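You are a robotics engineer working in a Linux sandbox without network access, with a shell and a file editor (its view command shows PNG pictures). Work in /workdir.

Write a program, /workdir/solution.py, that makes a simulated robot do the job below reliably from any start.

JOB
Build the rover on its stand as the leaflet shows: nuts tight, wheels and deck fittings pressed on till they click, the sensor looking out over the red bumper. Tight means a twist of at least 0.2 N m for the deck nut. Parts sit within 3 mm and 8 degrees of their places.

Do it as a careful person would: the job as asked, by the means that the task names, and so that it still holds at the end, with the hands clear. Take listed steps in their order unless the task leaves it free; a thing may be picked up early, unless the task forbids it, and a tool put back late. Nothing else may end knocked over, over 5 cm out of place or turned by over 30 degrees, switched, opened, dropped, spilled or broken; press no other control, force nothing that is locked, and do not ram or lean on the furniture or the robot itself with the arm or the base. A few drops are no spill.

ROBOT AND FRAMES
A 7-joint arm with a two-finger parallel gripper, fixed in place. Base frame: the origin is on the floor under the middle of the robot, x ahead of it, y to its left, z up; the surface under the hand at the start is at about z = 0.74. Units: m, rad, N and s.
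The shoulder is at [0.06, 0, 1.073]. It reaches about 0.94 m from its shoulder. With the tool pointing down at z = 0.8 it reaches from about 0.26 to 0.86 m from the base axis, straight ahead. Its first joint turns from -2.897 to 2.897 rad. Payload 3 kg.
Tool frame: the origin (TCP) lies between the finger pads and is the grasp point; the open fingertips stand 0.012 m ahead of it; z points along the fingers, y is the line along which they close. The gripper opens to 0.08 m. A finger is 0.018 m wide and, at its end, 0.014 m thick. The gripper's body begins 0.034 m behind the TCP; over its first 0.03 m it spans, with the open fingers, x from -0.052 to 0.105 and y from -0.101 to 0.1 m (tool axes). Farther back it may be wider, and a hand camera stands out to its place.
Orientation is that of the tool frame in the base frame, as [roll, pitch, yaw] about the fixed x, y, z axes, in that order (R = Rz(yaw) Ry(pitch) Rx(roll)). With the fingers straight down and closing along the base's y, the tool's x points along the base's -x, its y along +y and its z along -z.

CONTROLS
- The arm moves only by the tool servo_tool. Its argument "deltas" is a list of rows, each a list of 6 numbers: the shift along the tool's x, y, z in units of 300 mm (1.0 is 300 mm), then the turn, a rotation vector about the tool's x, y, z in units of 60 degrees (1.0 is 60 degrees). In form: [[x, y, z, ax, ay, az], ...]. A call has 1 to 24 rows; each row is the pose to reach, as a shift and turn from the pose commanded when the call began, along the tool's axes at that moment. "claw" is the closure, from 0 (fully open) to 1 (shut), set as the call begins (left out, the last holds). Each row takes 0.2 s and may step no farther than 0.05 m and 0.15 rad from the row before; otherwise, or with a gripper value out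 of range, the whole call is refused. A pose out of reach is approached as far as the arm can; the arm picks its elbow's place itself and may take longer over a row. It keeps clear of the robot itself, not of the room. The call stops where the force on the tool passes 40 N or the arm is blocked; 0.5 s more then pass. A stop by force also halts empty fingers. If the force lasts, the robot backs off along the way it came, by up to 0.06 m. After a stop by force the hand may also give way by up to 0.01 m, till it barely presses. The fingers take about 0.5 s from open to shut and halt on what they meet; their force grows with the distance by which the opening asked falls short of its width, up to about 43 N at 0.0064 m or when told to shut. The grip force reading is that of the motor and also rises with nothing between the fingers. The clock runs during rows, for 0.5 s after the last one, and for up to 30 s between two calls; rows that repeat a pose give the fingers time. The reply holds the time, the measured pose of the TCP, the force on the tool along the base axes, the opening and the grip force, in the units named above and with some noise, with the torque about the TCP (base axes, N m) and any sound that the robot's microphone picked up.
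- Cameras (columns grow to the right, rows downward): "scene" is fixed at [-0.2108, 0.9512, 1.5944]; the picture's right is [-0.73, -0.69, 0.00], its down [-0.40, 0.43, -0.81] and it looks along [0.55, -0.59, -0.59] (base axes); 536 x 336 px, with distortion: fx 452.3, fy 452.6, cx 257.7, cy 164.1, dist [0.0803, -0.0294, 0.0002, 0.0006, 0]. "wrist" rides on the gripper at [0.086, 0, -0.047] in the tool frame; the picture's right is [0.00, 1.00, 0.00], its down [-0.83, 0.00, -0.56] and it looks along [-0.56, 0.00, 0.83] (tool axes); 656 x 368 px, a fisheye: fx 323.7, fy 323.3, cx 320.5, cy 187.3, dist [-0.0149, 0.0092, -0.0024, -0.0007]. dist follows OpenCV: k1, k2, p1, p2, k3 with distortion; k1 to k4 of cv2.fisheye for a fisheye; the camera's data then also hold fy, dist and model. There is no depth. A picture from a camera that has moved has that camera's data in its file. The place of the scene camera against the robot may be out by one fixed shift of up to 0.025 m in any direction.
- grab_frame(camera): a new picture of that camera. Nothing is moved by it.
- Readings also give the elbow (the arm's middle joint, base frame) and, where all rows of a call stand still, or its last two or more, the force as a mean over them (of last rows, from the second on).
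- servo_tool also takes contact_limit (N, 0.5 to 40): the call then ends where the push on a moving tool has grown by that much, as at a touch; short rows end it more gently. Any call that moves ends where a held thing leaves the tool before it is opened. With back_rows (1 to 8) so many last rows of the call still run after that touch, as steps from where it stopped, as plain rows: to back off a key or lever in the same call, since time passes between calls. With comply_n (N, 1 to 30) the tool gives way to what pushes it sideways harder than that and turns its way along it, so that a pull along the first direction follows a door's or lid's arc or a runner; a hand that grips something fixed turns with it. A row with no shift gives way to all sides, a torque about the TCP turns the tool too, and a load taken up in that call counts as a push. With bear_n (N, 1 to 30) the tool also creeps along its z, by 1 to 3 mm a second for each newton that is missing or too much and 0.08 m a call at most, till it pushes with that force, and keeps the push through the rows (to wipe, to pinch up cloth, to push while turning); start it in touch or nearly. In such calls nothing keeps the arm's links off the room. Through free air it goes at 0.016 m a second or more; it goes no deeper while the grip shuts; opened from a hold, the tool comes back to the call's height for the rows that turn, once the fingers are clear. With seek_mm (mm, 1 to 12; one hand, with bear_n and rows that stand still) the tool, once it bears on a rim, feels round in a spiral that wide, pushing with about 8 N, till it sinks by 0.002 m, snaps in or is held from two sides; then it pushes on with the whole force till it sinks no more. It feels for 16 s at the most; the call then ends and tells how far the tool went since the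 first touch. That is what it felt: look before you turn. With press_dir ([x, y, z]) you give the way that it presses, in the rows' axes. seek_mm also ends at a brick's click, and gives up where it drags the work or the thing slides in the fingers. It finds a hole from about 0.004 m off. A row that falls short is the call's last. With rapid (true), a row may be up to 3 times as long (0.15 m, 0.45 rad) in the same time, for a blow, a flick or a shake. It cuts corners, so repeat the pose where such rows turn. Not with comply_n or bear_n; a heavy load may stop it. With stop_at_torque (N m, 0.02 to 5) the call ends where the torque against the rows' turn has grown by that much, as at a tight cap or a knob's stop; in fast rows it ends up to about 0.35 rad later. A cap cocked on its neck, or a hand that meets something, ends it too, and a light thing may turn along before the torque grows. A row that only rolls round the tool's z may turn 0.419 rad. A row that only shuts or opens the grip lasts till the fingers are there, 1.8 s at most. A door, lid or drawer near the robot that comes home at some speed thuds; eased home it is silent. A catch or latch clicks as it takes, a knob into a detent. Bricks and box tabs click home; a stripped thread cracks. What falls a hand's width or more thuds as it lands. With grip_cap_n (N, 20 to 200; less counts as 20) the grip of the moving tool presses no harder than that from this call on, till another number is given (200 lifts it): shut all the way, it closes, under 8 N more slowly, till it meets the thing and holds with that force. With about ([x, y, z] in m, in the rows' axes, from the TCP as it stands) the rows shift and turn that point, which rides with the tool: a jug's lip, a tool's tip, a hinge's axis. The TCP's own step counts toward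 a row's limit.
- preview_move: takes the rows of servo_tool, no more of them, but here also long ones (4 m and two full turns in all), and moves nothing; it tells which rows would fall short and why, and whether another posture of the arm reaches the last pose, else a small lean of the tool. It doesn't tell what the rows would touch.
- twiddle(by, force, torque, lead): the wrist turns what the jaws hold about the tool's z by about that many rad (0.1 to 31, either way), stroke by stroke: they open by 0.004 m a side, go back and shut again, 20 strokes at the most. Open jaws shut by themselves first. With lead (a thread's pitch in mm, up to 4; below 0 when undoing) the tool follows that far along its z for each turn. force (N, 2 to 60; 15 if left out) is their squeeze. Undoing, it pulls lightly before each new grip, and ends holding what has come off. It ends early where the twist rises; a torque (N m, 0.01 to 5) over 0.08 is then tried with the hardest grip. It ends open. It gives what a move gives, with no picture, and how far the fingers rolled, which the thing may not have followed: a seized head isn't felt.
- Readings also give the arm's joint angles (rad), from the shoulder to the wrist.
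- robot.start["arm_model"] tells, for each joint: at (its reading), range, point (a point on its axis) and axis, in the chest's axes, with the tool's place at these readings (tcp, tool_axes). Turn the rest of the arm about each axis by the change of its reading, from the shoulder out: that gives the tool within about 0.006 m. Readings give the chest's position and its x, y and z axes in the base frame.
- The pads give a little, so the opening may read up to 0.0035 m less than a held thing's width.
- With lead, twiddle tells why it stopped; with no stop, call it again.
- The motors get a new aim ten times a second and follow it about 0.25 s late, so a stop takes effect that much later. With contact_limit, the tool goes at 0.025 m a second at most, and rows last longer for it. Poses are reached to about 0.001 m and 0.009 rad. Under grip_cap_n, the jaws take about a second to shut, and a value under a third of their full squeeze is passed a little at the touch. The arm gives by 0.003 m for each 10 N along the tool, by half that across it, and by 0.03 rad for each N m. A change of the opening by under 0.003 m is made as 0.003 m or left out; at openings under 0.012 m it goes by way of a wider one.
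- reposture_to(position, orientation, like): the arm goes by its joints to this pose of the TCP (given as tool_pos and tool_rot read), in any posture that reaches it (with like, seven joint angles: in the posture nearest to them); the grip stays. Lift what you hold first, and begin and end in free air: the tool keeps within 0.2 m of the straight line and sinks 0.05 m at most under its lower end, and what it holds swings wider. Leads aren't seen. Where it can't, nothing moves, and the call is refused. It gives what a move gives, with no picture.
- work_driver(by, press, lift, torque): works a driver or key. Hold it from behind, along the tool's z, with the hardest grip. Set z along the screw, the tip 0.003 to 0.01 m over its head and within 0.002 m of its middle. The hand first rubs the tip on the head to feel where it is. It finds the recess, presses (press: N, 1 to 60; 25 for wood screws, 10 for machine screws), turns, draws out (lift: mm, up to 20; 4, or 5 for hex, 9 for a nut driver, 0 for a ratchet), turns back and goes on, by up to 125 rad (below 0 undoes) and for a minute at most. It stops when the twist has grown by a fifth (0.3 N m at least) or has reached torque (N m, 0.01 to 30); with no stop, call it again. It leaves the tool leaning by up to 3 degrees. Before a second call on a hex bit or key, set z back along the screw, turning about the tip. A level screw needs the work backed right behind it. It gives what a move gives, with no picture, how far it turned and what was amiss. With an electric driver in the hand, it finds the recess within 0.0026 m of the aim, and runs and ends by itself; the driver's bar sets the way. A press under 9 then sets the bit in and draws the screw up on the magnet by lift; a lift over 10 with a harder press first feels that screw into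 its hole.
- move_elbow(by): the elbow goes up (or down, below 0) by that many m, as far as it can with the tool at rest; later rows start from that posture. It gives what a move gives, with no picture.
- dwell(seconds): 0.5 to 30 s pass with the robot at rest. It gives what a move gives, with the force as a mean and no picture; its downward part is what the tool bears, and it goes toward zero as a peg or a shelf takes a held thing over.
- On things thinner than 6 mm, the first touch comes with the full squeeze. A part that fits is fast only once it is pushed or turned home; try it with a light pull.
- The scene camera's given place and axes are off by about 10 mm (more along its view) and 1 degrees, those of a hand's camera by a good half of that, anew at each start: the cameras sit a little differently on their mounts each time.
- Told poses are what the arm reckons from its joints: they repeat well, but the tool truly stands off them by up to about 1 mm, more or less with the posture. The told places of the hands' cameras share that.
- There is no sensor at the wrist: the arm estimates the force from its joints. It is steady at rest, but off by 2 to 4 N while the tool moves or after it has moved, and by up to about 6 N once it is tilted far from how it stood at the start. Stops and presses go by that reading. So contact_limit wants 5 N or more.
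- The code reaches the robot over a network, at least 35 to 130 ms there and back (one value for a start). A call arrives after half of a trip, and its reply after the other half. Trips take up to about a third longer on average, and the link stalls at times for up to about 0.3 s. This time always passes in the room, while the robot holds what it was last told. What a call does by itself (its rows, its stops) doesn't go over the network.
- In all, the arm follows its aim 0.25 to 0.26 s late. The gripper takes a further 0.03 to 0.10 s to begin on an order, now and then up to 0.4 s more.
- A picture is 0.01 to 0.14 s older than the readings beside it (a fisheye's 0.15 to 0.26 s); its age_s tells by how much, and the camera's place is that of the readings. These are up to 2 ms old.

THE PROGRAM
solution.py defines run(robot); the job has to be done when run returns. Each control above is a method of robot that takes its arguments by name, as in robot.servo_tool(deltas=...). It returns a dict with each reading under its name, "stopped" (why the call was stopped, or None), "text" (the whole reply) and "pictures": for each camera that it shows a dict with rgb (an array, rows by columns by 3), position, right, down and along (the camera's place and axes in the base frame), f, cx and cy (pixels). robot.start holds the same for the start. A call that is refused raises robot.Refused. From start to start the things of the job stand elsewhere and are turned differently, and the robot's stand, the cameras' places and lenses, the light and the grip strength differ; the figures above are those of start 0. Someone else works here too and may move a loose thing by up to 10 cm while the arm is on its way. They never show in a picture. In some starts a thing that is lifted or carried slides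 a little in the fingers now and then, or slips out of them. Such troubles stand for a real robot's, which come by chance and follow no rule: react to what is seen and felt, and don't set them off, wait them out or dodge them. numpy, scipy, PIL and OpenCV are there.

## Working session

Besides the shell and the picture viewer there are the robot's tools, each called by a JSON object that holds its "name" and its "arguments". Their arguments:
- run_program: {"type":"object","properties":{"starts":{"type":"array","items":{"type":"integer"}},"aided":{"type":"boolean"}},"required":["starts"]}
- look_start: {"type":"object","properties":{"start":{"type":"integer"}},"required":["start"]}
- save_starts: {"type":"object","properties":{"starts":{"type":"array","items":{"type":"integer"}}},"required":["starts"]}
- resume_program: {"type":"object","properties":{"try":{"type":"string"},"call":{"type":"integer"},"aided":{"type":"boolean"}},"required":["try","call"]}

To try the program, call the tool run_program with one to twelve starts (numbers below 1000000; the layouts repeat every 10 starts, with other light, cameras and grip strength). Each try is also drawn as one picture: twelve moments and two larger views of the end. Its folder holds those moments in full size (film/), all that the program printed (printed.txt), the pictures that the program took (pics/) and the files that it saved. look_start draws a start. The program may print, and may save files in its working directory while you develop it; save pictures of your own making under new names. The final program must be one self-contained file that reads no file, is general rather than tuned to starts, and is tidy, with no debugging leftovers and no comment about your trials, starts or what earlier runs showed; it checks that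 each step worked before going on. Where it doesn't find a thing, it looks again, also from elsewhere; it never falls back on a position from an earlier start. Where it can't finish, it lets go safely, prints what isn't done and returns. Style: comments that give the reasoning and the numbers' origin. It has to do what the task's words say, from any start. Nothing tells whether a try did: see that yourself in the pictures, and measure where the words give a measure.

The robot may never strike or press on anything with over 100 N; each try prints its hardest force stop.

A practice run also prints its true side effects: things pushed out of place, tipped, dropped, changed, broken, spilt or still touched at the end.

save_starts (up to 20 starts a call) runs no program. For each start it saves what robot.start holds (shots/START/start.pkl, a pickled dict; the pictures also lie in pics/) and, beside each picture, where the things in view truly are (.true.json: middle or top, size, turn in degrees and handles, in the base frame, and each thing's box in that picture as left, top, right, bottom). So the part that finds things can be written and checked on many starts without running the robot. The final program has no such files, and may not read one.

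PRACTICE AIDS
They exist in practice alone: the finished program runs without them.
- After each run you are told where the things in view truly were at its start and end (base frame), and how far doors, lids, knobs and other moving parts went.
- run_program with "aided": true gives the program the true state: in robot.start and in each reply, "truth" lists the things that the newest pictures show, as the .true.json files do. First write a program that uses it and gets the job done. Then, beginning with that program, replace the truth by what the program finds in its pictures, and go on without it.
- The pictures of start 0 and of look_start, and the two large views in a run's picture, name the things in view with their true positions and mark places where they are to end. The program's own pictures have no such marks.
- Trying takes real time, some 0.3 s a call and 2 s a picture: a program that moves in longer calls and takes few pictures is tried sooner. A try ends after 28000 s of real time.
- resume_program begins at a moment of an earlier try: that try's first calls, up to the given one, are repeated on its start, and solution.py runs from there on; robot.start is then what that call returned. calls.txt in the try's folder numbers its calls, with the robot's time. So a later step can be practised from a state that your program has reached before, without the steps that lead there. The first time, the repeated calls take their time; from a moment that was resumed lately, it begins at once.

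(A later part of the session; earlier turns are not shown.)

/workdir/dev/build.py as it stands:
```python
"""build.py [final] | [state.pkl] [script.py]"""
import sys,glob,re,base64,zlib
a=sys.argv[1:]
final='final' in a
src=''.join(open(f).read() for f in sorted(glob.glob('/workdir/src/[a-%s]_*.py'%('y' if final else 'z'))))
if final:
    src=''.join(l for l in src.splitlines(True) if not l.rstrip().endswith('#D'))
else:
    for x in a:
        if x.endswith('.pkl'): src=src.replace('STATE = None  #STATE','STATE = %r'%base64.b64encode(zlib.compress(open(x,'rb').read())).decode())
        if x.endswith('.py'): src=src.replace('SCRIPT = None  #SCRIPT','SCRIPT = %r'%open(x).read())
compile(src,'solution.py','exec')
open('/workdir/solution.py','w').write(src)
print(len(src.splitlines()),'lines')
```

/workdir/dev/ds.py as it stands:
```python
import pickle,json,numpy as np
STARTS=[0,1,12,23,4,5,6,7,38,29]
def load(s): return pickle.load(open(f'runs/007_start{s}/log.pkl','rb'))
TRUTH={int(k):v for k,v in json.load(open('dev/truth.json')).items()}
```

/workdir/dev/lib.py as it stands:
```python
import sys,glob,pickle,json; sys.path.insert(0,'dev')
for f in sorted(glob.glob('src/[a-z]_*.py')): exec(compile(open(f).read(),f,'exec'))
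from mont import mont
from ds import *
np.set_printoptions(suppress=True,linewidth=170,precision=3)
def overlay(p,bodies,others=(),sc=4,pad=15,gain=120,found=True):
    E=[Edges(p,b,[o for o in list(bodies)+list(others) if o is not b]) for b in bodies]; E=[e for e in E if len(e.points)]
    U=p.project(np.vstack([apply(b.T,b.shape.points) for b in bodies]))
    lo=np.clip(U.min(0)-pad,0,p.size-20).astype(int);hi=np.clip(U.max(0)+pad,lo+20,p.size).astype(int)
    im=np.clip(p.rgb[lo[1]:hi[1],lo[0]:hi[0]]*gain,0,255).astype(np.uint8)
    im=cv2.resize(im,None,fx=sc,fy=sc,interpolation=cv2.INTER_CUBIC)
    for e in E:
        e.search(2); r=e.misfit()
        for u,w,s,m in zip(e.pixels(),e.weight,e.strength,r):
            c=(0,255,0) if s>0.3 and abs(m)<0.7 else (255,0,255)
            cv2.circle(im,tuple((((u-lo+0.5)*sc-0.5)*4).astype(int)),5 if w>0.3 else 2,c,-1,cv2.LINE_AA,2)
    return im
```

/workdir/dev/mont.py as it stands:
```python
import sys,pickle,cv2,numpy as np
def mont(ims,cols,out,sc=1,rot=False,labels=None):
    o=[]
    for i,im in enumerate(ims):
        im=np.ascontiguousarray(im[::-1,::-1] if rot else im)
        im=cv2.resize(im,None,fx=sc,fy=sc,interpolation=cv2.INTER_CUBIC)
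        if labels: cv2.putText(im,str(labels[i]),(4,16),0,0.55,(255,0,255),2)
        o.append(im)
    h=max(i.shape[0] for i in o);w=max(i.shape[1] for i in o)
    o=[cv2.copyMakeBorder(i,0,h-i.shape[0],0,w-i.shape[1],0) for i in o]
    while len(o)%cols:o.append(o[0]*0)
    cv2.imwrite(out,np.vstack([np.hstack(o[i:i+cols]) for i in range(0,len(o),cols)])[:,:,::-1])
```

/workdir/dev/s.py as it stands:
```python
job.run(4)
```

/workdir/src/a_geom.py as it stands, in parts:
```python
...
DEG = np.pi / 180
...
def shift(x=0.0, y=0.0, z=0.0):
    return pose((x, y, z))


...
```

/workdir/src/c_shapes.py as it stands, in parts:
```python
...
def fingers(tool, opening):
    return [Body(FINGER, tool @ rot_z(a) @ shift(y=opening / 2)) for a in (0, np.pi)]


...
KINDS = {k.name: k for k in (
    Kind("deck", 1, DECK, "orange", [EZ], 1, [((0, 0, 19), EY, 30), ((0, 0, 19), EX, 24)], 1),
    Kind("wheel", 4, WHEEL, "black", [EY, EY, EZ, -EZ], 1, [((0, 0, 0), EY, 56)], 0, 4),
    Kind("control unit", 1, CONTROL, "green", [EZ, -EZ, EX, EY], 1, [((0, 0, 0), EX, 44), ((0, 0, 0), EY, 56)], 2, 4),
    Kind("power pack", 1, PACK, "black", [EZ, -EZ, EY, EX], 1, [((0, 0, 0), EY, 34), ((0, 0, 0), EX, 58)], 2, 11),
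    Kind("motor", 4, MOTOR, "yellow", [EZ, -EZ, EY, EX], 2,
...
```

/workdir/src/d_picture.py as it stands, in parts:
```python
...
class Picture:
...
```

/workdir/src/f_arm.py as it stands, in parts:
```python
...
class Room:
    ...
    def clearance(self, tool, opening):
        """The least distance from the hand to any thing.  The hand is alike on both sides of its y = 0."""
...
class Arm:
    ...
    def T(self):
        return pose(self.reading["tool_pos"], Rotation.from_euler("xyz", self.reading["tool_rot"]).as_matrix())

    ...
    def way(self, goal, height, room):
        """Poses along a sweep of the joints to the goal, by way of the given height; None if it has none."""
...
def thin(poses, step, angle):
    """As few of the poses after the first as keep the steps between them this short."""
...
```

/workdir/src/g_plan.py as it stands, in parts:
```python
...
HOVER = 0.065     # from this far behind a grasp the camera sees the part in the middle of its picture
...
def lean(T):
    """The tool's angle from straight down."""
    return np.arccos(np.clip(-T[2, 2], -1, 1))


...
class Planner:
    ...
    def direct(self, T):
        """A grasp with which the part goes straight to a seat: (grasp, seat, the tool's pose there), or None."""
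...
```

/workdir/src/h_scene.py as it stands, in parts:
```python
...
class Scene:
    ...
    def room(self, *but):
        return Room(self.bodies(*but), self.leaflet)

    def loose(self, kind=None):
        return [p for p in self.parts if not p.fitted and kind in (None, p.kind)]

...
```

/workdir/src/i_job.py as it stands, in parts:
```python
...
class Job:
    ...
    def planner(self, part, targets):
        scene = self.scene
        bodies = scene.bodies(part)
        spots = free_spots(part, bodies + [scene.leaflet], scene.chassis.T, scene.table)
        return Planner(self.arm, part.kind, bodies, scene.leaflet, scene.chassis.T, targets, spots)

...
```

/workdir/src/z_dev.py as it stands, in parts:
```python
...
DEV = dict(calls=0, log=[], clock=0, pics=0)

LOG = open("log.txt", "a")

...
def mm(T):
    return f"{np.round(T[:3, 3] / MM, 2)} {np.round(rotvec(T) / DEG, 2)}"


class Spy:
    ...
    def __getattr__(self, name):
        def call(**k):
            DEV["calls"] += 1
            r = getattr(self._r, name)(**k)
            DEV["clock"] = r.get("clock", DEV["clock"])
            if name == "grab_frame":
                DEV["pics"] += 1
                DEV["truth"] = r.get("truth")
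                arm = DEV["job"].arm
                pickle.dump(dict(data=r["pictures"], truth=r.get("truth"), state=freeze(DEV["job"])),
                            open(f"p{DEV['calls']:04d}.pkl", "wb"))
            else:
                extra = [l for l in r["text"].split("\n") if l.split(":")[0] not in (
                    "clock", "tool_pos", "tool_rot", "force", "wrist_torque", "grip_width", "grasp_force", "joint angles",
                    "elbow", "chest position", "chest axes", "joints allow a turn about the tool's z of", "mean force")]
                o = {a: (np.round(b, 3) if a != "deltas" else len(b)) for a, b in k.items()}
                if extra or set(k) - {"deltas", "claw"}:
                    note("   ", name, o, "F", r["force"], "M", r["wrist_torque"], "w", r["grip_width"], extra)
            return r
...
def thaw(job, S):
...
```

```bash
cd /workdir && cut -c1-330 runs/010_start0/log.txt
```

```text
[62 t148 c2] confirm power pack [0.59] [-0.16 -0.05 -0.35] [ 0.03  0.   -0.17] truth power pack off [-0.6  0.6  0.7] yaw -106.0 tilt 0
[65 t151 c2] settle [-0.66 -0.2  -0.22] [ 0.08 -0.06 -0.04]
[66 t153 c2]     servo_tool {'deltas': 7, 'contact_limit': np.int64(7)} F [-1.1, -1.6, 1.3] M [0.02, -0.13, 0.16] w 0.0739 []
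[67 t153 c2] confirm power pack [0.62] [-0.06 -0.5   0.07] [-0.   -0.   -0.24] truth power pack off [-0.4  1.   0.8] yaw -106.0 tilt 0
[68 t155 c2] gripped power pack 0.0574 0.058 [ 0.17 -0.27 -0.32] [ 0.06 -0.06  0.07] [-1.4 -2.7  0.7]
[69 t155 c3] in hand 0.7672 [ 0.83  0.17 -0.9 ] [ 0.22 -1.09 -0.18] truth power pack off [0.1 1.  1.8] yaw -106.0 tilt 0 0.0574
[72 t161 c3] in hand 0.5505 [ 1.15 -0.23 -0.91] [ 0.12 -1.04 -0.14] truth power pack off [-0.7  0.6  0.9] yaw -106.0 tilt 1 0.0574
[74 t164 c3]     servo_tool {'deltas': 4, 'contact_limit': np.int64(7)} F [-1.3, -3.2, 1.8] M [0.24, -0.14, 0.1] w 0.0574 ["stopped in row 4: the force on the tool changed by as much as was asked; the commanded pose now lies on the row's line, as far along as the tool got"]
[74 t164 c3] put [-0.53 -0.26 -0.04] [ 0.43  0.07 -0.06]
[78 t168 c3] == CHECKPOINT 78 power pack
[80 t172 c3] confirm power pack [0.54] [-0.05  0.22  0.09] [ 0.   -0.12  0.37] truth power pack off [-0.4  0.6  1.1] yaw -106.0 tilt 0
[83 t175 c3] settle [-0.35 -0.16  0.53] [0.11 0.12 0.04]
[84 t177 c3]     servo_tool {'deltas': 6, 'contact_limit': np.int64(7)} F [-0.7, -3.8, 1.5] M [0.44, -0.18, 0.01] w 0.0505 []
[85 t177 c4] confirm power pack [0.59] [-0.02  0.01 -0.01] [0.02 0.03 0.01] truth power pack off [-0.4  0.6  1.1] yaw -106.0 tilt 0
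[86 t178 c4] gripped power pack 0.0331 0.034 [ 0.57  0.38 -0.57] [-0.01 -0.11 -0.08] [-0.8 -3.8  1.5]
[87 t178 c4] in hand 0.6467 [ 0.21 -0.51 -0.41] [-0.07 -0.49  0.05] truth power pack off [-0.2  0.4  1.5] yaw -106.0 tilt 0 0.0331
[91 t188 c4] == CHECKPOINT 91 hover power pack
[92 t188 c4] in hand 0.0991 [-0.1   0.65 -0.98] [-0.02 -0.84  0.05] truth power pack off [-0.4  1.4  1.4] yaw 90.0 tilt 0 0.0331
[92 t188 c4] chassis 0.6788 [ 0.03 -0.14  0.28] [ 0.05 -0.03 -0.02]
[95 t192 c4] settle [ 0.5   0.23 -0.03] [ 0.15  0.23 -0.03]
[96 t192 c4] in hand 0.1804 [-0.22  0.55 -1.17] [-0.03 -1.13  0.07] truth power pack off [-0.2  0.7  1.8] yaw 90.0 tilt 0 0.0331
[97 t194 c4]     servo_tool {'deltas': 5, 'contact_limit': np.int64(7)} F [-1.8, -1.1, 1.6] M [-0.02, -0.37, 0.19] w 0.0331 ["stopped in row 5: the force on the tool changed by as much as was asked; the commanded pose now lies on the row's line, as far along as the tool got"]
[97 t194 c4] touch 0.3238 [ 0.02  0.12 -0.  ] [ 0.15  0.23 -0.03]
[98 t195 c4] unloaded 0.4241 [-0.5 -2.2  1. ]
[101 t197 c5] seated 0.4141 [0.4  0.76 0.01] [ 0.23  0.65 -0.16] truth power pack off [-0.1 -0.1  0.6] yaw 90.0 tilt 0
[102 t199 c5] == CHECKPOINT 102 power pack
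[104 t202 c5] confirm motor [0.51, 0.29] [ 0.17 -0.47 -0.2 ] [ 0.07 -0.01  0.14] truth drive motor off [-0.3 -0.2  0.1] yaw 4.0 tilt 90
[107 t206 c5] settle [ 0.37 -0.6  -0.22] [-0.33 -0.16 -0.35]
[108 t208 c5]     servo_tool {'deltas': 7, 'contact_limit': np.int64(7)} F [-0.3, -3.3, 0.6] M [0.31, -0.24, 0.03] w 0.0783 []
[109 t208 c5] confirm motor [0.0, 0.0] [-0.2   0.59 -0.  ] [-0.   -0.   -0.18] truth drive motor off [-0.5  0.4  0.1] yaw 4.0 tilt 90
[110 t210 c5] gripped motor 0.0609 0.062 [-0.04  0.08  0.08] [0.37 0.07 0.1 ] [-0.2 -3.4  0.7]
[111 t210 c6] in hand 0.4506 [-1.55  0.3   0.93] [-0.02 -3.01  0.13] truth drive motor off [-0.8  1.7 -0.2] yaw 4.0 tilt 90 0.0609
[115 t221 c6] == CHECKPOINT 115 hover motor
[116 t221 c6] in hand 0.4006 [-0.67  0.39  0.75] [-0.04 -2.04  0.26] truth drive motor off [ 0.3 -0.7  0.2] yaw -179.0 tilt 90 0.0609
[116 t221 c6] chassis 0.7319 [-0.52 -0.56  0.18] [ 0.17 -0.2  -0.02]
[119 t224 c6] settle [-0.37  0.08  0.05] [-0.1   0.1   0.11]
[120 t224 c7] in hand 0.2426 [ 1.29  0.36 -0.11] [-0.05 -2.63  0.11] truth drive motor off [0.5 1.4 0.5] yaw -180.0 tilt 90 0.0609
[121 t227 c7]     servo_tool {'deltas': 5, 'contact_limit': np.int64(7)} F [-0.4, -1.9, 2.7] M [0.09, -0.1, 0.05] w 0.0609 ["stopped in row 5: the force on the tool changed by as much as was asked; the commanded pose now lies on the row's line, as far along as the tool got"]
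[121 t227 c7] touch 0.4427 [0.41 0.76 0.  ] [-0.1   0.1   0.11]
[122 t228 c7] unloaded 0.5454 [ 0.2 -2.6  1.6]
[125 t230 c7] seated 0.4287 [ 0.3  -0.82 -0.16] [1.11 0.24 0.63] truth drive motor off [ 0.1 -0.1  0.1] yaw -180.0 tilt 90
[126 t232 c7] == CHECKPOINT 126 motor
[128 t236 c7] confirm motor [0.52, 0.28] [ 0.46 -0.17  0.11] [-0.01 -0.02  0.02] truth drive motor off [-0.2  0.4  0.3] yaw 19.0 tilt 90
[131 t240 c7] settle [ 0.2  -0.48  0.23] [ 0.22 -0.02  0.18]
[132 t242 c7]     servo_tool {'deltas': 6, 'contact_limit': np.int64(7)} F [1.4, -2.1, 1.0] M [0.17, -0.03, 0.06] w 0.0351 []
[133 t242 c8] confirm motor [0.73, 0.01] [ 1.83  0.28 -0.  ] [0.   0.   2.22] truth drive motor off [1.4 0.6 0.3] yaw 19.0 tilt 90
[134 t244 c8] gripped motor 0.018 0.019 [-0.   -0.23 -0.57] [ 0.22 -0.02  0.18] [ 1.3 -2.3  0.8]
[135 t244 c8] in hand 0.6671 [-0.65  0.6   0.46] [0.01 0.65 0.24] truth drive motor off [ 0.2  0.8 -0. ] yaw 19.0 tilt 90 0.018
[138 t249 c8] == CHECKPOINT 138 hover motor
[139 t249 c8] in hand 0.6787 [0.01 0.76 0.01] [-0.02  0.94  0.37] truth drive motor off [-0.3  0.7 -0.4] yaw 1.0 tilt 91 0.018
[139 t249 c8] chassis 0.6485 [-0.04 -0.81  0.27] [ 0.03 -0.06  0.1 ]
[141 t252 c8] settle [-0.08 -0.25  0.06] [ 0.04 -0.24  0.09]
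[142 t252 c8] in hand 0.583 [0.69 0.58 0.  ] [-0.02 -0.85  0.35] truth drive motor off [-0.7  1.2 -0. ] yaw 0.0 tilt 90 0.018
[143 t254 c8]     servo_tool {'deltas': 5, 'contact_limit': np.int64(7)} F [0.2, -0.5, 2.0] M [-0.03, -0.36, 0.03] w 0.018 ["stopped in row 5: the force on the tool changed by as much as was asked; the commanded pose now lies on the row's line, as far along as the tool got"]
[143 t254 c8] touch 0.3416 [ 0.04 -0.36 -0.  ] [ 0.04 -0.12  0.09]
[144 t255 c8] unloaded 0.3416 [-0.4 -0.9  0.2]
[147 t258 c9] seated 0.412 [-1.21 -0.49 -1.53] [0.69 0.54 0.33] truth drive motor off [-0.2  0.9 -0. ] yaw 0.0 tilt 90
[148 t259 c9] == CHECKPOINT 148 motor
[151 t266 c9] confirm motor [0.61, 0.39] [-0.13 -0.06 -0.05] [-0.01 -0.01  0.  ] truth drive motor off [-0.5  0.2  0.5] yaw 172.0 tilt 90
[154 t269 c9] settle [ 0.05  0.73 -0.52] [-0.1  -0.13  0.28]
[155 t271 c9]     servo_tool {'deltas': 7, 'contact_limit': np.int64(7)} F [-1.0, -2.1, 1.5] M [0.07, -0.24, 0.1] w 0.0351 []
[156 t271 c10] confirm motor [0.0, 0.0] [ 0.56 -0.12 -0.1 ] [0.01 0.03 0.08] truth drive motor off [-1.1  0.2  0.6] yaw 172.0 tilt 90
[157 t273 c10] gripped motor 0.018 0.019 [0.16 0.11 0.48] [-0.1  -0.13 -0.12] [-1.2 -2.1  1.7]
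[158 t273 c10] in hand 0.2364 [ 0.42 -0.33 -0.14] [ 0.09 -2.74 -0.18] truth drive motor off [-0.6  0.3  0.9] yaw 172.0 tilt 90 0.018
[162 t279 c10] == CHECKPOINT 162 hover motor
[163 t279 c10] in hand 0.0892 [ 0.33 -0.24 -0.18] [ 0.03  0.63 -0.1 ] truth drive motor off [0.6 0.1 0.5] yaw 180.0 tilt 90 0.018
[163 t279 c10] chassis 0.543 [ 0.12 -0.06  0.26] [ 0.13 -0.01  0.18]
[166 t283 c10] settle [-0.29 -0.07 -0.75] [-0.27  0.01  0.06]
[167 t283 c10] in hand 0.1069 [ 0.65 -0.31 -0.08] [ 0.11  0.7  -0.14] truth drive motor off [0.5 0.3 1. ] yaw 180.0 tilt 90 0.018
[168 t285 c10]     servo_tool {'deltas': 5, 'contact_limit': np.int64(7)} F [0.8, -3.5, -0.8] M [0.23, 0.06, 0.07] w 0.018 ["stopped in row 4: the force on the tool changed by as much as was asked; the commanded pose now lies on the row's line, as far along as the tool got"]
[168 t285 c10] touch 5.9507 [ 0.9  -0.67 -0.  ] [0.03 0.41 0.06]
[169 t302 c10]     servo_tool {'deltas': 2, 'bear_n': np.int64(12), 'seek_mm': np.int64(3), 'press_dir': array([-0.005,  0.001,  1.   ])} F [3.0, -3.6, 7.4] M [0.07, -0.07, 0.14] w 0.018 ['the tool went since the first touch: [-0.0005, -0.0007, 0.0002]']
[169 t302 c10] seek 0.4546 [-0.21  1.14  0.  ] [-0.73  0.41 -0.23]
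[170 t303 c10] unloaded 0.3551 [ 1.  -4.3  7.7]
[173 t306 c11] seated 0.4403 [-0.64  0.26 -0.96] [ 0.64 -0.49  0.11] truth drive motor off [ 1.  -0.1  0.2] yaw -180.0 tilt 90
[174 t307 c11] == CHECKPOINT 174 motor
[176 t312 c12] confirm motor [0.54, 0.49] [-0.55 -0.07 -0.24] [-0.04 -0.01 -0.76] truth drive motor off [-0.7  0.9  0.2] yaw 173.0 tilt 90
[179 t315 c12] settle [-0.4   0.37 -0.32] [-0.21  0.04  0.06]
[180 t317 c12]     servo_tool {'deltas': 7, 'contact_limit': np.int64(7)} F [-0.3, -4.0, 2.8] M [0.31, -0.28, 0.02] w 0.0786 []
[181 t317 c12] confirm motor [0.33, 0.39] [-0.03 -0.89 -0.1 ] [179.79   8.37   0.  ] truth drive motor off [ 0.8 17.7  0.2] yaw 173.0 tilt 90
[182 t319 c12] gripped motor 0.0615 0.062 [ 0.69 -0.67 -0.12] [-0.21  0.04  0.06] [-2.3 -0.8  1.2]
[183 t319 c12] in hand 0.3093 [ 0.39  0.16 -0.53] [ 0.02 -0.13 -0.07] truth drive motor off [-0.6  0.9  1. ] yaw 173.0 tilt 90 0.0615
[186 t324 c12] in hand 0.26 [ 0.17 -0.05  0.09] [-0.04  0.39 -0.03] truth drive motor off [0.2 0.7 1. ] yaw 144.0 tilt 90 0.0615
[188 t327 c12]     servo_tool {'deltas': 4, 'contact_limit': np.int64(7)} F [0.6, -1.9, -1.2] M [-0.04, -0.11, -0.02] w 0.0615 ["stopped in row 4: the force on the tool changed by as much as was asked; the commanded pose now lies on the row's line, as far along as the tool got"]
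[188 t327 c12] put [ 0.32 -0.36  0.44] [-0.03 -0.51  0.31]
[192 t331 c12] == CHECKPOINT 192 motor
[194 t334 c13] confirm motor [0.49, 0.38] [-0.93 -0.04 -0.13] [0.02 0.02 0.91] truth drive motor off [-0.4  0.4  0.4] yaw 144.0 tilt 90
[197 t338 c13] settle [-0.1  -1.13 -0.02] [-0.09  0.09  0.08]
[198 t340 c13]     servo_tool {'deltas': 7, 'contact_limit': np.int64(7)} F [-0.7, -2.2, 1.6] M [0.19, -0.29, 0.06] w 0.0354 []
[199 t340 c13] confirm motor [0.0, 0.0] [ 1.06  0.26 -0.08] [0.03 0.04 0.21] truth drive motor off [-1.4  0.8  0.3] yaw 144.0 tilt 90
[200 t342 c13] gripped motor 0.018 0.019 [-0.4   0.68  0.08] [-0.09  0.09  0.08] [-0.8 -2.1  1.5]
[201 t342 c13] in hand 0.2394 [ 0.4  -0.52 -1.04] [ 0.05 -3.48 -0.22] truth drive motor off [-0.7  0.3  1.6] yaw 144.0 tilt 90 0.018
[205 t350 c13] == CHECKPOINT 205 hover motor
[206 t350 c14] in hand 0.6082 [-0.02  0.4   0.58] [ 0.12 -1.03  0.03] truth drive motor off [-0.4  0.1  0.4] yaw 0.0 tilt 90 0.018
[206 t350 c14] chassis 0.5134 [ 0.56 -0.03  0.15] [0.07 0.04 0.05]
[209 t354 c14] settle [-0.66  0.36 -0.8 ] [-0.03  0.03 -0.15]
[210 t354 c14] in hand 0.6241 [0.29 0.5  0.21] [-0.02 -1.    0.21] truth drive motor off [-0.7  0.7  0.7] yaw 0.0 tilt 90 0.018
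[211 t357 c14]     servo_tool {'deltas': 5, 'contact_limit': np.int64(7)} F [-0.4, -2.4, 2.1] M [0.11, -0.13, 0.02] w 0.018 ["stopped in row 5: the force on the tool changed by as much as was asked; the commanded pose now lies on the row's line, as far along as the tool got"]
[211 t357 c14] touch 0.3033 [0.46 0.15 0.  ] [-0.03  0.14 -0.15]
[212 t357 c14] unloaded 0.3034 [-0.6 -2.5  1.7]
[215 t360 c14] seated 0.5289 [-0.99  0.71  0.56] [0.35 0.57 0.38] truth drive motor off [-0.3 -0.1  0.1] yaw 0.0 tilt 90
[216 t362 c14] == CHECKPOINT 216 motor
[218 t367 c16] confirm spacer [0.62] [-0.05 -0.22  0.01] [-0.   0.  -2.3] truth spacer off [-0.2  0.7  0.5] yaw -49.0 tilt 0
[221 t370 c16] settle [ 0.41 -0.97 -0.35] [ 0.21 -0.29 -0.21]
[222 t372 c16]     servo_tool {'deltas': 7, 'contact_limit': np.int64(7)} F [1.1, -2.0, 0.3] M [0.08, 0.04, 0.18] w 0.031 []
[223 t372 c17] confirm spacer [0.66] [-0.2   0.58 -0.01] [-0.    0.    1.51] truth spacer off [-0.3  1.4  0.5] yaw -49.0 tilt 0
[224 t374 c17] gripped spacer 0.0139 0.0148 [0.36 0.12 0.05] [-0.32  0.12 -0.21] [ 1.  -1.9  0.3]
[225 t374 c17] in hand 0.384 [ 1.43 -0.16 -0.8 ] [-0.04 -0.13 -0.  ] truth spacer off [-0.3 -0.7  1.3] yaw -49.0 tilt 0 0.0139
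[229 t382 c17] == CHECKPOINT 229 hover spacer
[230 t382 c17] in hand 0.236 [0.31 0.4  0.1 ] [ 0.07  3.36 -0.  ] truth spacer off [0.1 0.5 0.4] yaw -142.0 tilt 0 0.0139
[230 t382 c17] chassis 0.5509 [ 0.35 -0.53  0.01] [ 0.11 -0.13 -0.08]
[233 t385 c17] settle [ 0.66 -0.11  0.15] [ 0.27 -0.41  0.15]
[234 t385 c17] in hand 0.2061 [0.32 0.34 0.16] [ 0.08  3.53 -0.  ] truth spacer off [-0.5  0.  -0.1] yaw -142.0 tilt 1 0.0139
[235 t390 c17]     servo_tool {'deltas': 16, 'contact_limit': np.int64(7)} F [-0.6, -2.0, 3.4] M [0.01, -0.07, 0.02] w 0.0139 ["stopped in row 16: the force on the tool changed by as much as was asked; the commanded pose now lies on the row's line, as far along as the tool got"]
[235 t390 c17] touch 0.2468 [-0.46  0.45 -0.  ] [-0.14 -0.13 -0.32]
[236 t391 c17] unloaded 0.3484 [ 0.9 -1.2 -0.1]
[239 t393 c18] seated 0.0 [ 0.   -2.56  3.  ] [0.68 0.45 0.02] truth spacer off [0.9 0.9 0.2] yaw -142.0 tilt 0
[240 t395 c18] == CHECKPOINT 240 spacer
[242 t410 c29] confirm spacer [0.66] [-0.36 -0.17  0.01] [0.   0.   4.15] truth spacer off [-0.1  1.   0.5] yaw -12.0 tilt 0
[245 t414 c29] settle [-0.47  0.09 -0.39] [0.23 0.19 0.08]
[246 t415 c29]     servo_tool {'deltas': 7, 'contact_limit': np.int64(7)} F [-0.2, -2.2, 1.3] M [0.01, -0.16, 0.21] w 0.0307 []
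[247 t415 c29] confirm spacer [0.0] [0. 0. 0.] [0. 0. 0.] truth spacer off [-0.1  1.   0.5] yaw -12.0 tilt 0
[248 t417 c29] gripped spacer 0.0139 0.0148 [-0.02 -0.21  0.32] [0.23 0.19 0.08] [ 0.5 -2.5  1. ]
[249 t417 c30] in hand 0.0 [0. 0. 0.] [-0. -0.  0.] truth spacer off [0.1 1.2 0.7] yaw -12.0 tilt 0 0.0139
[252 t421 c30] in hand 0.8126 [ 1.28 -0.31 -1.42] [-0.04 -0.13 -0.05] truth spacer off [-0.5  1.1  2.3] yaw -46.0 tilt 0 0.0139
[254 t425 c30]     servo_tool {'deltas': 4, 'contact_limit': np.int64(7)} F [-2.9, -2.4, 1.6] M [-0.02, -0.3, 0.24] w 0.0139 ["stopped in row 4: the force on the tool changed by as much as was asked; the commanded pose now lies on the row's line, as far along as the tool got"]
[254 t425 c30] put [-0.41 -0.43  0.41] [ 0.17  0.2  -0.06]
[258 t429 c30] == CHECKPOINT 258 spacer
[260 t432 c31] confirm spacer [0.59] [-0.36  0.31  0.01] [0.   0.   5.86] truth spacer off [0.5 0.4 0.5] yaw -48.0 tilt 0
[263 t436 c31] settle [-0.42 -0.05 -0.07] [ 0.1   0.   -0.07]
[264 t438 c31]     servo_tool {'deltas': 7, 'contact_limit': np.int64(7)} F [-0.4, -2.3, 3.6] M [0.07, -0.15, -0.03] w 0.031 []
[265 t438 c31] confirm spacer [0.54] [-0.49  0.95  0.  ] [-0.    0.    0.15] truth spacer off [0.3 1.4 0.5] yaw -48.0 tilt 0
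[266 t440 c31] gripped spacer 0.0139 0.0148 [ 0.28 -0.06 -0.47] [ 0.1  -0.11 -0.07] [-0.3 -2.2  3.6]
[267 t440 c31] in hand 0.3216 [ 0.96 -0.03 -1.36] [-0.03 -0.08  0.  ] truth spacer off [-0.4 -0.9  1.8] yaw -49.0 tilt 0 0.0139
[270 t446 c31] == CHECKPOINT 270 hover spacer
[271 t446 c32] in hand 0.3167 [-0.79  0.37 -0.48] [ 0.08 -0.34  0.  ] truth spacer off [0.7 0.6 0.7] yaw -138.0 tilt 0 0.0139
[271 t446 c32] chassis 0.4992 [ 0.3  -0.52  0.27] [ 0.07 -0.02  0.  ]
[273 t449 c32] settle [ 0.25 -0.2   0.08] [-0.03 -0.02  0.15]
[274 t449 c32] in hand 0.4662 [ 1.21  0.75 -1.24] [-0.    1.03  0.  ] truth spacer off [-1.8  0.3  1.2] yaw -139.0 tilt 0 0.0139
[275 t451 c32]     servo_tool {'deltas': 16, 'contact_limit': np.int64(7)} F [-1.3, -0.9, 0.3] M [0.08, -0.24, -0.04] w 0.0139 ["stopped in row 4: the force on the tool changed by as much as was asked; the commanded pose now lies on the row's line, as far along as the tool got"]
[275 t451 c32] touch 39.018 [-0.54 -0.61  0.  ] [-0.14 -0.02  0.15]
[276 t460 c32]     servo_tool {'deltas': 2, 'bear_n': np.int64(12), 'seek_mm': np.int64(3), 'press_dir': array([ 0.002, -0.003,  1.   ])} F [-0.1, -0.6, 1.1] M [0.15, -0.21, -0.04] w 0.0139 ['the tool went since the first touch: [-0.0013, -0.0021, 0.0001]', 'stopped in row 2: it sank and bears again, or is held from two sides; t
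[276 t460 c32] seek 0.2219 [ 0.93 -1.95 -0.  ] [-0.26 -0.08 -0.15]
[277 t460 c32] unloaded 0.0204 [-2.  -1.8  1.2]
[280 t463 c32] seated 0.2196 [ 0.7  -1.64  3.77] [1.37 0.21 0.  ] truth spacer off [-0.1  0.8  0. ] yaw -139.0 tilt 0
[281 t464 c32] == CHECKPOINT 281 spacer
[283 t467 c33] confirm deck [0.88] [-0.18 -0.33 -0.13] [ 0.1   0.12 -0.03] truth rover deck off [ 0.3  1.3 -0. ] yaw -89.0 tilt 0
[286 t470 c33] settle [0.55 0.88 0.62] [ 0.14  0.12 -0.37]
[287 t472 c33]     servo_tool {'deltas': 6, 'contact_limit': np.int64(7)} F [-1.4, -2.0, 1.0] M [0.02, -0.36, 0.16] w 0.0458 []
[288 t472 c33] confirm deck [0.89] [0.22 0.05 0.22] [0.1  0.02 0.04] truth rover deck off [0.1 1.2 0.2] yaw -89.0 tilt 0
[289 t474 c33] gripped deck 0.0296 0.03 [-0.18  0.15  0.12] [0.14 0.23 0.21] [-0.5 -1.9  1.9]
[290 t474 c33] in hand 0.9136 [ 0.31  0.08 -0.03] [-0.01  0.08 -0.22] truth rover deck off [0.1 0.5 0.3] yaw -89.0 tilt 0 0.0296
[293 t480 c33] == CHECKPOINT 293 hover deck
[294 t480 c34] in hand 0.9157 [ 0.    0.34 -0.11] [-0.19  0.12 -0.2 ] truth rover deck off [-0.5  0.8 -0. ] yaw -89.0 tilt 0 0.0296
[294 t480 c34] chassis 0.0 [0. 0. 0.] [0. 0. 0.]
[297 t483 c34] settle [0.4  0.35 0.69] [-0.03  0.1   0.15]
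[298 t483 c34] in hand 0.9076 [-0.02  0.37  0.15] [-0.1   0.14 -0.16] truth rover deck off [0.4 0.6 0.3] yaw -90.0 tilt 0 0.0296
[299 t487 c34]     servo_tool {'deltas': 9, 'contact_limit': np.int64(7)} F [-1.0, -0.1, 1.3] M [-0.21, -0.23, 0.16] w 0.0296 ["stopped in row 9: the force on the tool changed by as much as was asked; the commanded pose now lies on the row's line, as far along as the tool got"]
[299 t487 c34] touch 0.7139 [-0.16  0.32 -0.  ] [ 0.04 -0.08 -0.32]
[300 t488 c34] unloaded 1.1156 [-1.6 -0.9  0.3]
[303 t490 c34] seated 0.893 [ 0.47 -0.3  -0.16] [ 0.25 -0.01 -0.05] truth rover deck off [0.9 0.9 0.1] yaw -90.0 tilt 0
[304 t492 c34] == CHECKPOINT 304 deck
[304 t492 c34] end; pictures 60
```

View /workdir/runs/010_start0/film.png

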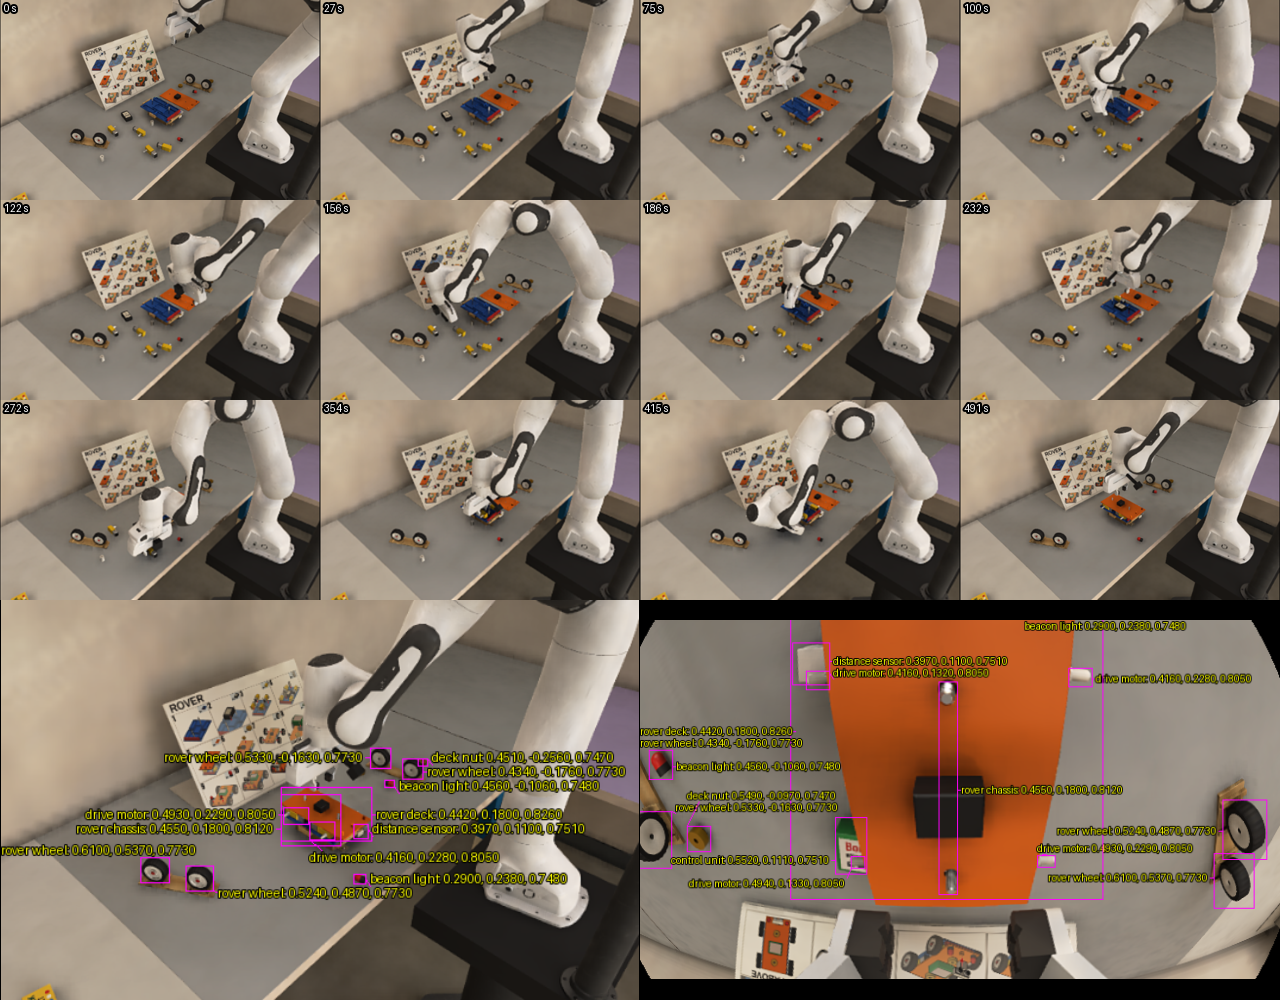

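```bash
cd /workdir && tail -2 runs/010_start0/calls.txt; python3 - <<'E'
s=open('src/z_dev.py').read()
s=s.replace('''o = {a: (np.round(b, 3) if a != "deltas" else len(b)) for a, b in k.items()}''','''o = " ".join(f"{a}={np.round(b, 3) if a != 'deltas' else len(b)}" for a, b in k.items())
                extra = [e.replace("the force on the tool changed by as much as was asked; the commanded pose now lies on the row's line, as far along as the tool got", "TOUCH") for e in extra]''')
s=s.replace('''if extra or set(k) - {"deltas", "claw"}:''','''if extra or set(k) - {"deltas", "claw", "contact_limit"}:''')
open('src/z_dev.py','w').write(s)
E
echo 'job.run(7)' > dev/s.py; python3 dev/build.py runs/010_start0/s0304.pkl dev/s.py
```

```text
303 490.6 s grab_frame
304 491.5 s servo_tool
1718 lines
```

{"name": "resume_program", "arguments": {"try": "010_start0", "call": 304, "aided": true}}

```text
start 0: the program ran to its end; ended at 1062 s after 60 calls; force stops 0; side effects: none; picture: runs/011_start0/film.png
truly, at the start (base frame, m): power pack middle [0.572, 0.292, 0.749], turned -106.0 degrees; drive motor middle [0.453, 0.334, 0.751], turned 4.0 degrees; drive motor middle [0.331, 0.385, 0.751], turned 172.0 degrees; drive motor middle [0.312, 0.313, 0.751], turned 19.0 degrees; drive motor middle [0.537, 0.397, 0.751], turned 173.0 degrees; rover deck middle [0.481, -0.001, 0.75], turned -89.0 degrees; spacer middle [0.448, 0.245, 0.751], turned -12.0 degrees; spacer middle [0.448, 0.537, 0.751], turned -49.0 degrees; rover wheel middle [0.524, 0.487, 0.773], turned 30.0 degrees; rover wheel middle [0.434, -0.176, 0.773], turned 8.0 degrees; rover wheel middle [0.61, 0.537, 0.773], turned 30.0 degrees; rover wheel middle [0.533, -0.163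, 0.773], turned 8.0 degrees; deck nut middle [0.549, -0.097, 0.747], turned -8.0 degrees; beacon light middle [0.29, 0.238, 0.748], turned 14.0 degrees; deck nut middle [0.451, -0.256, 0.747], turned -37.0 degrees; beacon light middle [0.456, -0.106, 0.748], turned -161.0 degrees
truly, at the end (base frame, m): drive motor middle [0.493, 0.131, 0.805], turned 179.0 degrees; drive motor middle [0.495, 0.227, 0.805], turned 179.0 degrees; drive motor middle [0.416, 0.133, 0.805], turned -1.0 degrees; drive motor middle [0.417, 0.229, 0.805], turned -1.0 degrees; rover deck middle [0.443, 0.18, 0.826], turned -92.0 degrees; rover wheel middle [0.524, 0.487, 0.773], turned 30.0 degrees; rover wheel middle [0.434, -0.176, 0.773], turned 8.0 degrees; rover wheel middle [0.61, 0.537, 0.773], turned 30.0 degrees; rover wheel middle [0.533, -0.163, 0.773], turned 8.0 degrees; deck nut middle [0.507, 0.179, 0.827], turned -98.0 degrees; beacon light middle [0.29, 0.238, 0.748], turned 14.0 degrees; deck nut middle [0.403, 0.181, 0.827], turned -43.0 degrees; beacon light middle [0.456, -0.106, 0.748], turned -161.0 degrees; control unit middle [0.552, 0.111, 0.751], turned 80.0 degrees; distance sensor middle [0.397, 0.11, 0.751], turned 174.0 degrees; rover chassis middle [0.455, 0.18, 0.812], turned -91.0 degrees
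^^^^^^^^^^^^^^^
  File "<string>", line 1, in <module>
  File "solution.py", line 1604, in run
    self.advance(step)
    ~~~~~~~~~~~~^^^^^^
  File "solution.py", line 1590, in advance
    self.take(part, grasp)
    ~~~~~~~~~^^^^^^^^^^^^^
  File "solution.py", line 1496, in take
    arm.travel(part.T @ grasp.hold @ shift(z=-HOVER), scene.room(), grasp.opening, exact=False)
    ~~~~~~~~~~^^^^^^^^^^^^^^^^^^^^^^^^^^^^^^^^^^^^^^^^^^^^^^^^^^^^^^^^^^^^^^^^^^^^^^^^^^^^^^^^^
  File "solution.py", line 1083, in travel
    raise Trouble("there is no clear way")
<run_path>.Trouble: there is no clear way
```

```bash
cd /workdir && cut -c1-520 runs/011_start0/log.txt | head -70
```

```text
[306 t497 c3] confirm nut [0.46] [ 0.16 -0.62  0.  ] [ 0.    0.   -3.33] truth deck nut off [0.7 1.2 0.5] yaw -8.0 tilt 0
[309 t501 c3] settle [ 0.15 -0.92 -0.08] [-0.21  0.    0.28]
[311 t503 c3] confirm nut [0.52] [-0.25 -0.02  0.01] [0.01 0.   1.32] truth deck nut off [0.5 1.2 0.5] yaw -8.0 tilt 0
[312 t504 c3] gripped nut 0.0246 0.0255 [-0.09  0.32 -0.18] [-0.09  0.4  -0.23] [-0.2 -2.2  3.1]
[313 t504 c4] in hand 0.4527 [-0.47 -0.21 -0.45] [ 0.01 -0.11  0.  ] truth deck nut off [0.3 0.5 0.5] yaw -9.0 tilt 0 0.0246
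[317 t511 c4] == CHECKPOINT 317 hover nut
[318 t511 c4] in hand 0.299 [-0.55 -0.06 -1.04] [0.01 0.17 0.  ] truth deck nut off [-0.5  0.5  1.3] yaw -68.0 tilt 0 0.0246
[318 t511 c4] chassis 0.3345 [-0.14  0.01  0.07] [ 0.01 -0.03  0.51]
[321 t515 c4] settle [-0.36  0.41  0.58] [ 0.03 -0.07 -0.08]
[322 t515 c4] in hand 0.0642 [-0.68  0.2  -0.61] [ 0.    0.01 -0.  ] truth deck nut off [-0.2  1.1  0.2] yaw -68.0 tilt 0 0.0246
[323 t517 c4]     servo_tool deltas=8 contact_limit=7 F [1.8, -2.1, 3.0] M [0.05, 0.02, 0.11] w 0.0246 ['stopped in row 6: TOUCH']
[323 t517 c4] touch 5.9236 [0.47 0.42 0.  ] [-0.09 -0.07  0.44]
[324 t523 c4]     servo_tool deltas=2 bear_n=12 seek_mm=3 press_dir=[-0.006 -0.002  1.   ] F [-1.1, -3.4, 1.1] M [0.31, -0.24, 0.16] w 0.0246 ['the tool went since the first touch: [0.0014, 0.0002, 0.0]', 'stopped in row 2: it sank and bears again, or is held from two sides; the commanded pose is now the measured one']
[324 t523 c4] seek 5.9211 [-0.35 -0.61 -0.  ] [-0.15  0.22 -0.02]
[325 t588 c4]     twiddle by=31 force=15 torque=0.3 lead=1 F [-0.2, -3.5, 1.9] M [0.27, -0.19, 0.1] w 0.0389 ['fingers rolled: 18.85', 'strokes: 7']
[325 t588 c4] twiddle 3.3246
[326 t651 c4]     twiddle by=31 force=15 torque=0.3 lead=1 F [-0.3, -2.2, 1.3] M [0.13, -0.18, -0.05] w 0.0389 ['fingers rolled: 15.708', 'strokes: 6']
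[326 t651 c4] twiddle 0.6247
[327 t709 c5]     twiddle by=31 force=15 torque=0.3 lead=1 F [-0.5, -2.4, 1.9] M [0.19, -0.24, 0.21] w 0.0386 ['fingers rolled: 7.61', 'strokes: 6', 'stopped: the twist at the wrist rose to the torque asked for']
[327 t709 c5] twiddle 0.8247
[328 t782 c5]     twiddle by=31 force=15 torque=0.3 lead=1 F [-0.9, -1.4, 0.6] M [0.16, -0.19, 0.12] w 0.0389 ['fingers rolled: 15.359', 'strokes: 7']
[328 t782 c5] twiddle 2.1262
[329 t783 c5]     servo_tool deltas=20 F [-2.1, -2.7, 4.1] M [0.29, -0.47, 0.13] w 0.0389 ['out of reach, approached as far as the arm can: row 1 (row 1: joint 7 at its end (1 is at the shoulder); short by 0.0 m and 0.087 rad)']
[329 t783 c5] unloaded 2.2267 [-2.1 -2.7  4.1]
[332 t785 c5] seated 0.2586 [1.34 0.17 0.93] [-0.21  0.2   0.  ] truth deck nut off [-0.1  1.9  0.2] yaw -99.0 tilt 0
[333 t787 c5] == CHECKPOINT 333 nut
[337 t802 c6] confirm nut [0.45] [-0.01 -0.29  0.  ] [ 0.    0.   -4.23] truth deck nut off [0.2 0.7 0.5] yaw -37.0 tilt 0
[340 t805 c6] settle [ 0.71 -0.27  0.02] [ 0.03 -0.11  0.06]
[342 t807 c6] confirm nut [0.21] [-0.13 -0.05 -0.01] [ 0.   -0.01 -1.04] truth deck nut off [0.  0.7 0.5] yaw -37.0 tilt 0
[343 t809 c6] gripped nut 0.0249 0.0255 [-0.42  0.36  0.02] [-0.09  0.29 -0.05] [ 0.8 -1.6  1.2]
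[344 t809 c6] in hand 0.5971 [0.06 0.24 0.15] [-0.04 -0.1  -0.01] truth deck nut off [-0.1  1.1  0.5] yaw -38.0 tilt 0 0.0249
[348 t817 c6] == CHECKPOINT 348 hover nut
[349 t817 c6] in hand 0.2667 [-0.26 -0.07  0.1 ] [-0.02  0.09 -0.  ] truth deck nut off [ 0.6  1.1 -0.1] yaw -19.0 tilt 0 0.0249
[349 t817 c6] chassis 0.3418 [-0.17 -0.07  0.01] [ 0.   -0.01 -1.58]
[352 t821 c6] settle [ 0.02  0.04 -0.01] [-0.06  0.48 -0.15]
[353 t821 c7] in hand 0.0 [ 0.45  0.02 -0.15] [-0.03  0.33 -0.  ] truth deck nut off [-0.4  0.3  0.2] yaw -19.0 tilt 0 0.0249
[354 t823 c7]     servo_tool deltas=8 contact_limit=7 F [-1.8, -2.2, 4.2] M [0.06, -0.07, -0.03] w 0.0249 ['stopped in row 6: TOUCH']
[354 t823 c7] touch 6.6066 [-0.2   0.32 -0.  ] [ 0.12  0.14 -0.15]
[355 t829 c7]     servo_tool deltas=2 bear_n=12 seek_mm=3 press_dir=[-0.008  0.002  1.   ] F [-1.3, -2.5, 0.9] M [0.26, -0.19, -0.1] w 0.0249 ['the tool went since the first touch: [0.001, -0.0004, 0.0]', 'stopped in row 2: it sank and bears again, or is held from two sides; the commanded pose is now the measured one']
[355 t829 c7] seek 6.7053 [-0.07 -0.75 -0.  ] [ 0.12  0.02 -0.15]
[356 t897 c7]     twiddle by=31 force=15 torque=0.3 lead=1 F [-1.4, -1.8, 1.2] M [0.09, -0.37, 0.25] w 0.0394 ['fingers rolled: 19.024', 'strokes: 7']
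[356 t897 c7] twiddle 4.6057
[357 t962 c7]     twiddle by=31 force=15 torque=0.3 lead=1 F [0.0, -1.5, 2.1] M [-0.02, -0.31, 0.21] w 0.0403 ['fingers rolled: 15.708', 'strokes: 6']
[357 t962 c7] twiddle 2.7063
[358 t990 c7]     twiddle by=31 force=15 torque=0.3 lead=1 F [-1.1, -0.7, 1.1] M [0.09, -0.28, 0.08] w 0.0397 ['fingers rolled: 2.653', 'strokes: 3', 'stopped: the twist at the wrist rose to the torque asked for']
[358 t990 c7] twiddle 2.6061
[359 t1057 c7]     twiddle by=31 force=15 torque=0.3 lead=1 F [0.1, -1.4, 0.6] M [0.19, -0.21, 0.03] w 0.0389 ['fingers rolled: 13.09', 'strokes: 5']
[359 t1057 c7] twiddle 2.8101
[360 t1059 c7]     servo_tool deltas=20 F [-0.8, -1.7, 0.3] M [0.17, -0.23, 0.06] w 0.0389 ['out of reach, approached as far as the arm can: row 6 (row 6: joint 7 at its end (1 is at the shoulder); short by 0.0 m and 0.087 rad)']
[360 t1059 c7] unloaded 3.3077 [-0.8 -1.7  0.3]
[363 t1061 c7] seated 0.189 [0.67 0.46 0.5 ] [-0.04  0.91  0.01] truth deck nut off [-0.1 -0.2  0. ] yaw -43.0 tilt 0
[364 t1062 c7] == CHECKPOINT 364 nut
[364 t1062 c8] Traceback (most recent call last):
  File "solution.py", line 1712, in run
    exec(SCRIPT, {**globals(), "job": job, "arm": job.arm, "scene": job.scene})
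    ~~~~^^^^^^^^^^^^^^^^^^^^^^^^^^^^^^^^^^^^^^^^^^^^^^^^^^^^^^^^^^^^^^^^^^^^^^^
  File "<string>", line 1, in <module>
  File "solution.py", line 1604, in run
    self.advance(step)
    ~~~~~~~~~~~~^^^^^^
  File "solution.py", line 1590, in advance
    self.take(part, grasp)
    ~~~~~~~~~^^^^^^^^^^^^^
  File "solution.py", line 1496, in take
    arm.travel(part.T @ grasp.hold @ shift(z=-HOVER), scene.room(), grasp.opening, exact=False)
    ~~~~~~~~~~^^^^^^^^^^^^^^^^^^^^^^^^^^^^^^^^^^^^^^^^^^^^^^^^^^^^^^^^^^^^^^^^^^^^^^^^^^^^^^^^^
  File "solution.py", line 1083, in travel
    raise Trouble("there is no clear way")
<run_path>.Trouble: there is no clear way
```

```bash
cd /workdir && cat >> dev/lib.py <<'E'
class Dummy:
    class Refused(Exception): pass
def offline(path):
    S=pickle.load(open(path,'rb')); P=S if 'state' in S else None
    if P: S=P['state']
    r=Dummy(); r.start={**S['reading'],**S['model']}
    job=Job(r); thaw(job,S); DEV['job']=job; DEV['model']=S['model']
    if P:
        DEV['truth']=P['truth']
        job.pic=Picture(P['data']['wrist'],job.arm.mount,fingers(job.arm.T,job.arm.opening))
    return job
LOG=sys.stdout
E
sed -i 's/^LOG = open("log.txt", "a")/LOG = open("log.txt", "a") if "mont" not in dir() and "glob" not in dir() else None/' src/z_dev.py
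cat > dev/t13.py <<'E'
exec(open('dev/lib.py').read())
job=offline('runs/011_start0/s0364.pkl');arm,sc=job.arm,job.scene
print(arm.reading['joint angles'],arm.kinematics.low,arm.kinematics.high)
for part in sc.loose(KINDS['wheel']):
    pl=job.planner(part,job.steps[5]).direct(part.T)
    if pl:
        g=pl[0];goal=part.T@g.hold@shift(z=-HOVER);print(mm(goal),lean(goal)/DEG,g.opening);room=sc.room()
        print(room.clearance(goal,g.opening),room.clearance(arm.T,g.opening))
        for h in (0,0.87,0.92,0.98,1.06):
            w=arm.way(goal,h,room)
            print(h,w and np.round([room.clearance(T,g.opening)*1000 for T in thin(w,0.012,0.06)]))
        break
E
python3 dev/t13.py
```

```text
[2.197, 1.6, -1.681, 2.637, 1.501, 1.651, 2.075] [-2.862 -1.728 -2.862  0.105 -2.862 -0.576 -3.648] [2.862 1.728 2.862 3.037 2.862 3.124 2.077]
[522.78 487.97 842.36] [-156.29   89.3    -0.  ] 1.3766686389570068e-05 0.07200000000000001
0.02 0.02
0 None
0.87 None
0.92 None
0.98 None
1.06 None
```

```bash
cd /workdir && python3 - <<'E'
import pickle,glob
for f in sorted(glob.glob('runs/011_start0/[ps]0*.pkl'),key=lambda f:f[-8:]):
    S=pickle.load(open(f,'rb'));S=S.get('state',S);print(f[-9:],S['reading']['joint angles'],S['reading']['elbow'])
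E
```

```text
p0306.pkl [-0.379, 0.337, 0.168, 2.391, -0.14, 0.422, -2.234] [0.2339, -0.054, 1.3441]
p0311.pkl [-0.321, 0.513, 0.099, 2.353, -0.201, 0.279, -2.128] [0.2771, -0.0639, 1.3081]
p0313.pkl [-0.321, 0.513, 0.099, 2.353, -0.201, 0.279, -2.128] [0.2781, -0.064, 1.308]
s0317.pkl [0.168, 0.164, 0.209, 2.459, -0.072, 0.525, -0.611] [0.186, 0.0391, 1.372]
p0318.pkl [0.168, 0.164, 0.209, 2.459, -0.072, 0.525, -0.611] [0.186, 0.0391, 1.372]
p0322.pkl [0.175, 0.216, 0.199, 2.459, -0.098, 0.475, -0.592] [0.2022, 0.042, 1.364]
p0332.pkl [1.84, 1.595, -1.667, 2.335, 1.529, 1.669, 2.068] [0.055, 0.327, 1.0731]
s0333.pkl [1.84, 1.593, -1.667, 2.335, 1.527, 1.667, 2.068] [0.0551, 0.3269, 1.0742]
p0337.pkl [1.613, -0.442, -2.295, 2.457, -0.74, 0.492, -1.114] [0.1299, -0.1823, 1.335]
p0342.pkl [1.817, -0.599, -2.538, 2.382, -0.953, 0.41, -0.881] [0.1629, -0.215, 1.296]
p0344.pkl [1.819, -0.599, -2.538, 2.382, -0.953, 0.412, -0.881] [0.1629, -0.215, 1.296]
s0348.pkl [1.349, -0.099, -0.901, 2.765, -0.199, 0.445, -0.681] [0.127, 0.005, 1.393]
p0349.pkl [1.349, -0.099, -0.901, 2.765, -0.199, 0.445, -0.681] [0.127, 0.005, 1.393]
p0353.pkl [1.403, 0.014, -0.909, 2.763, 0.007, 0.379, -0.826] [0.1329, 0.044, 1.388]
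p0363.pkl [2.199, 1.6, -1.681, 2.639, 1.501, 1.651, 2.075] [-0.0589, 0.3039, 1.0731]
s0364.pkl [2.197, 1.6, -1.681, 2.637, 1.501, 1.651, 2.075] [-0.0589, 0.3039, 1.0731]
```

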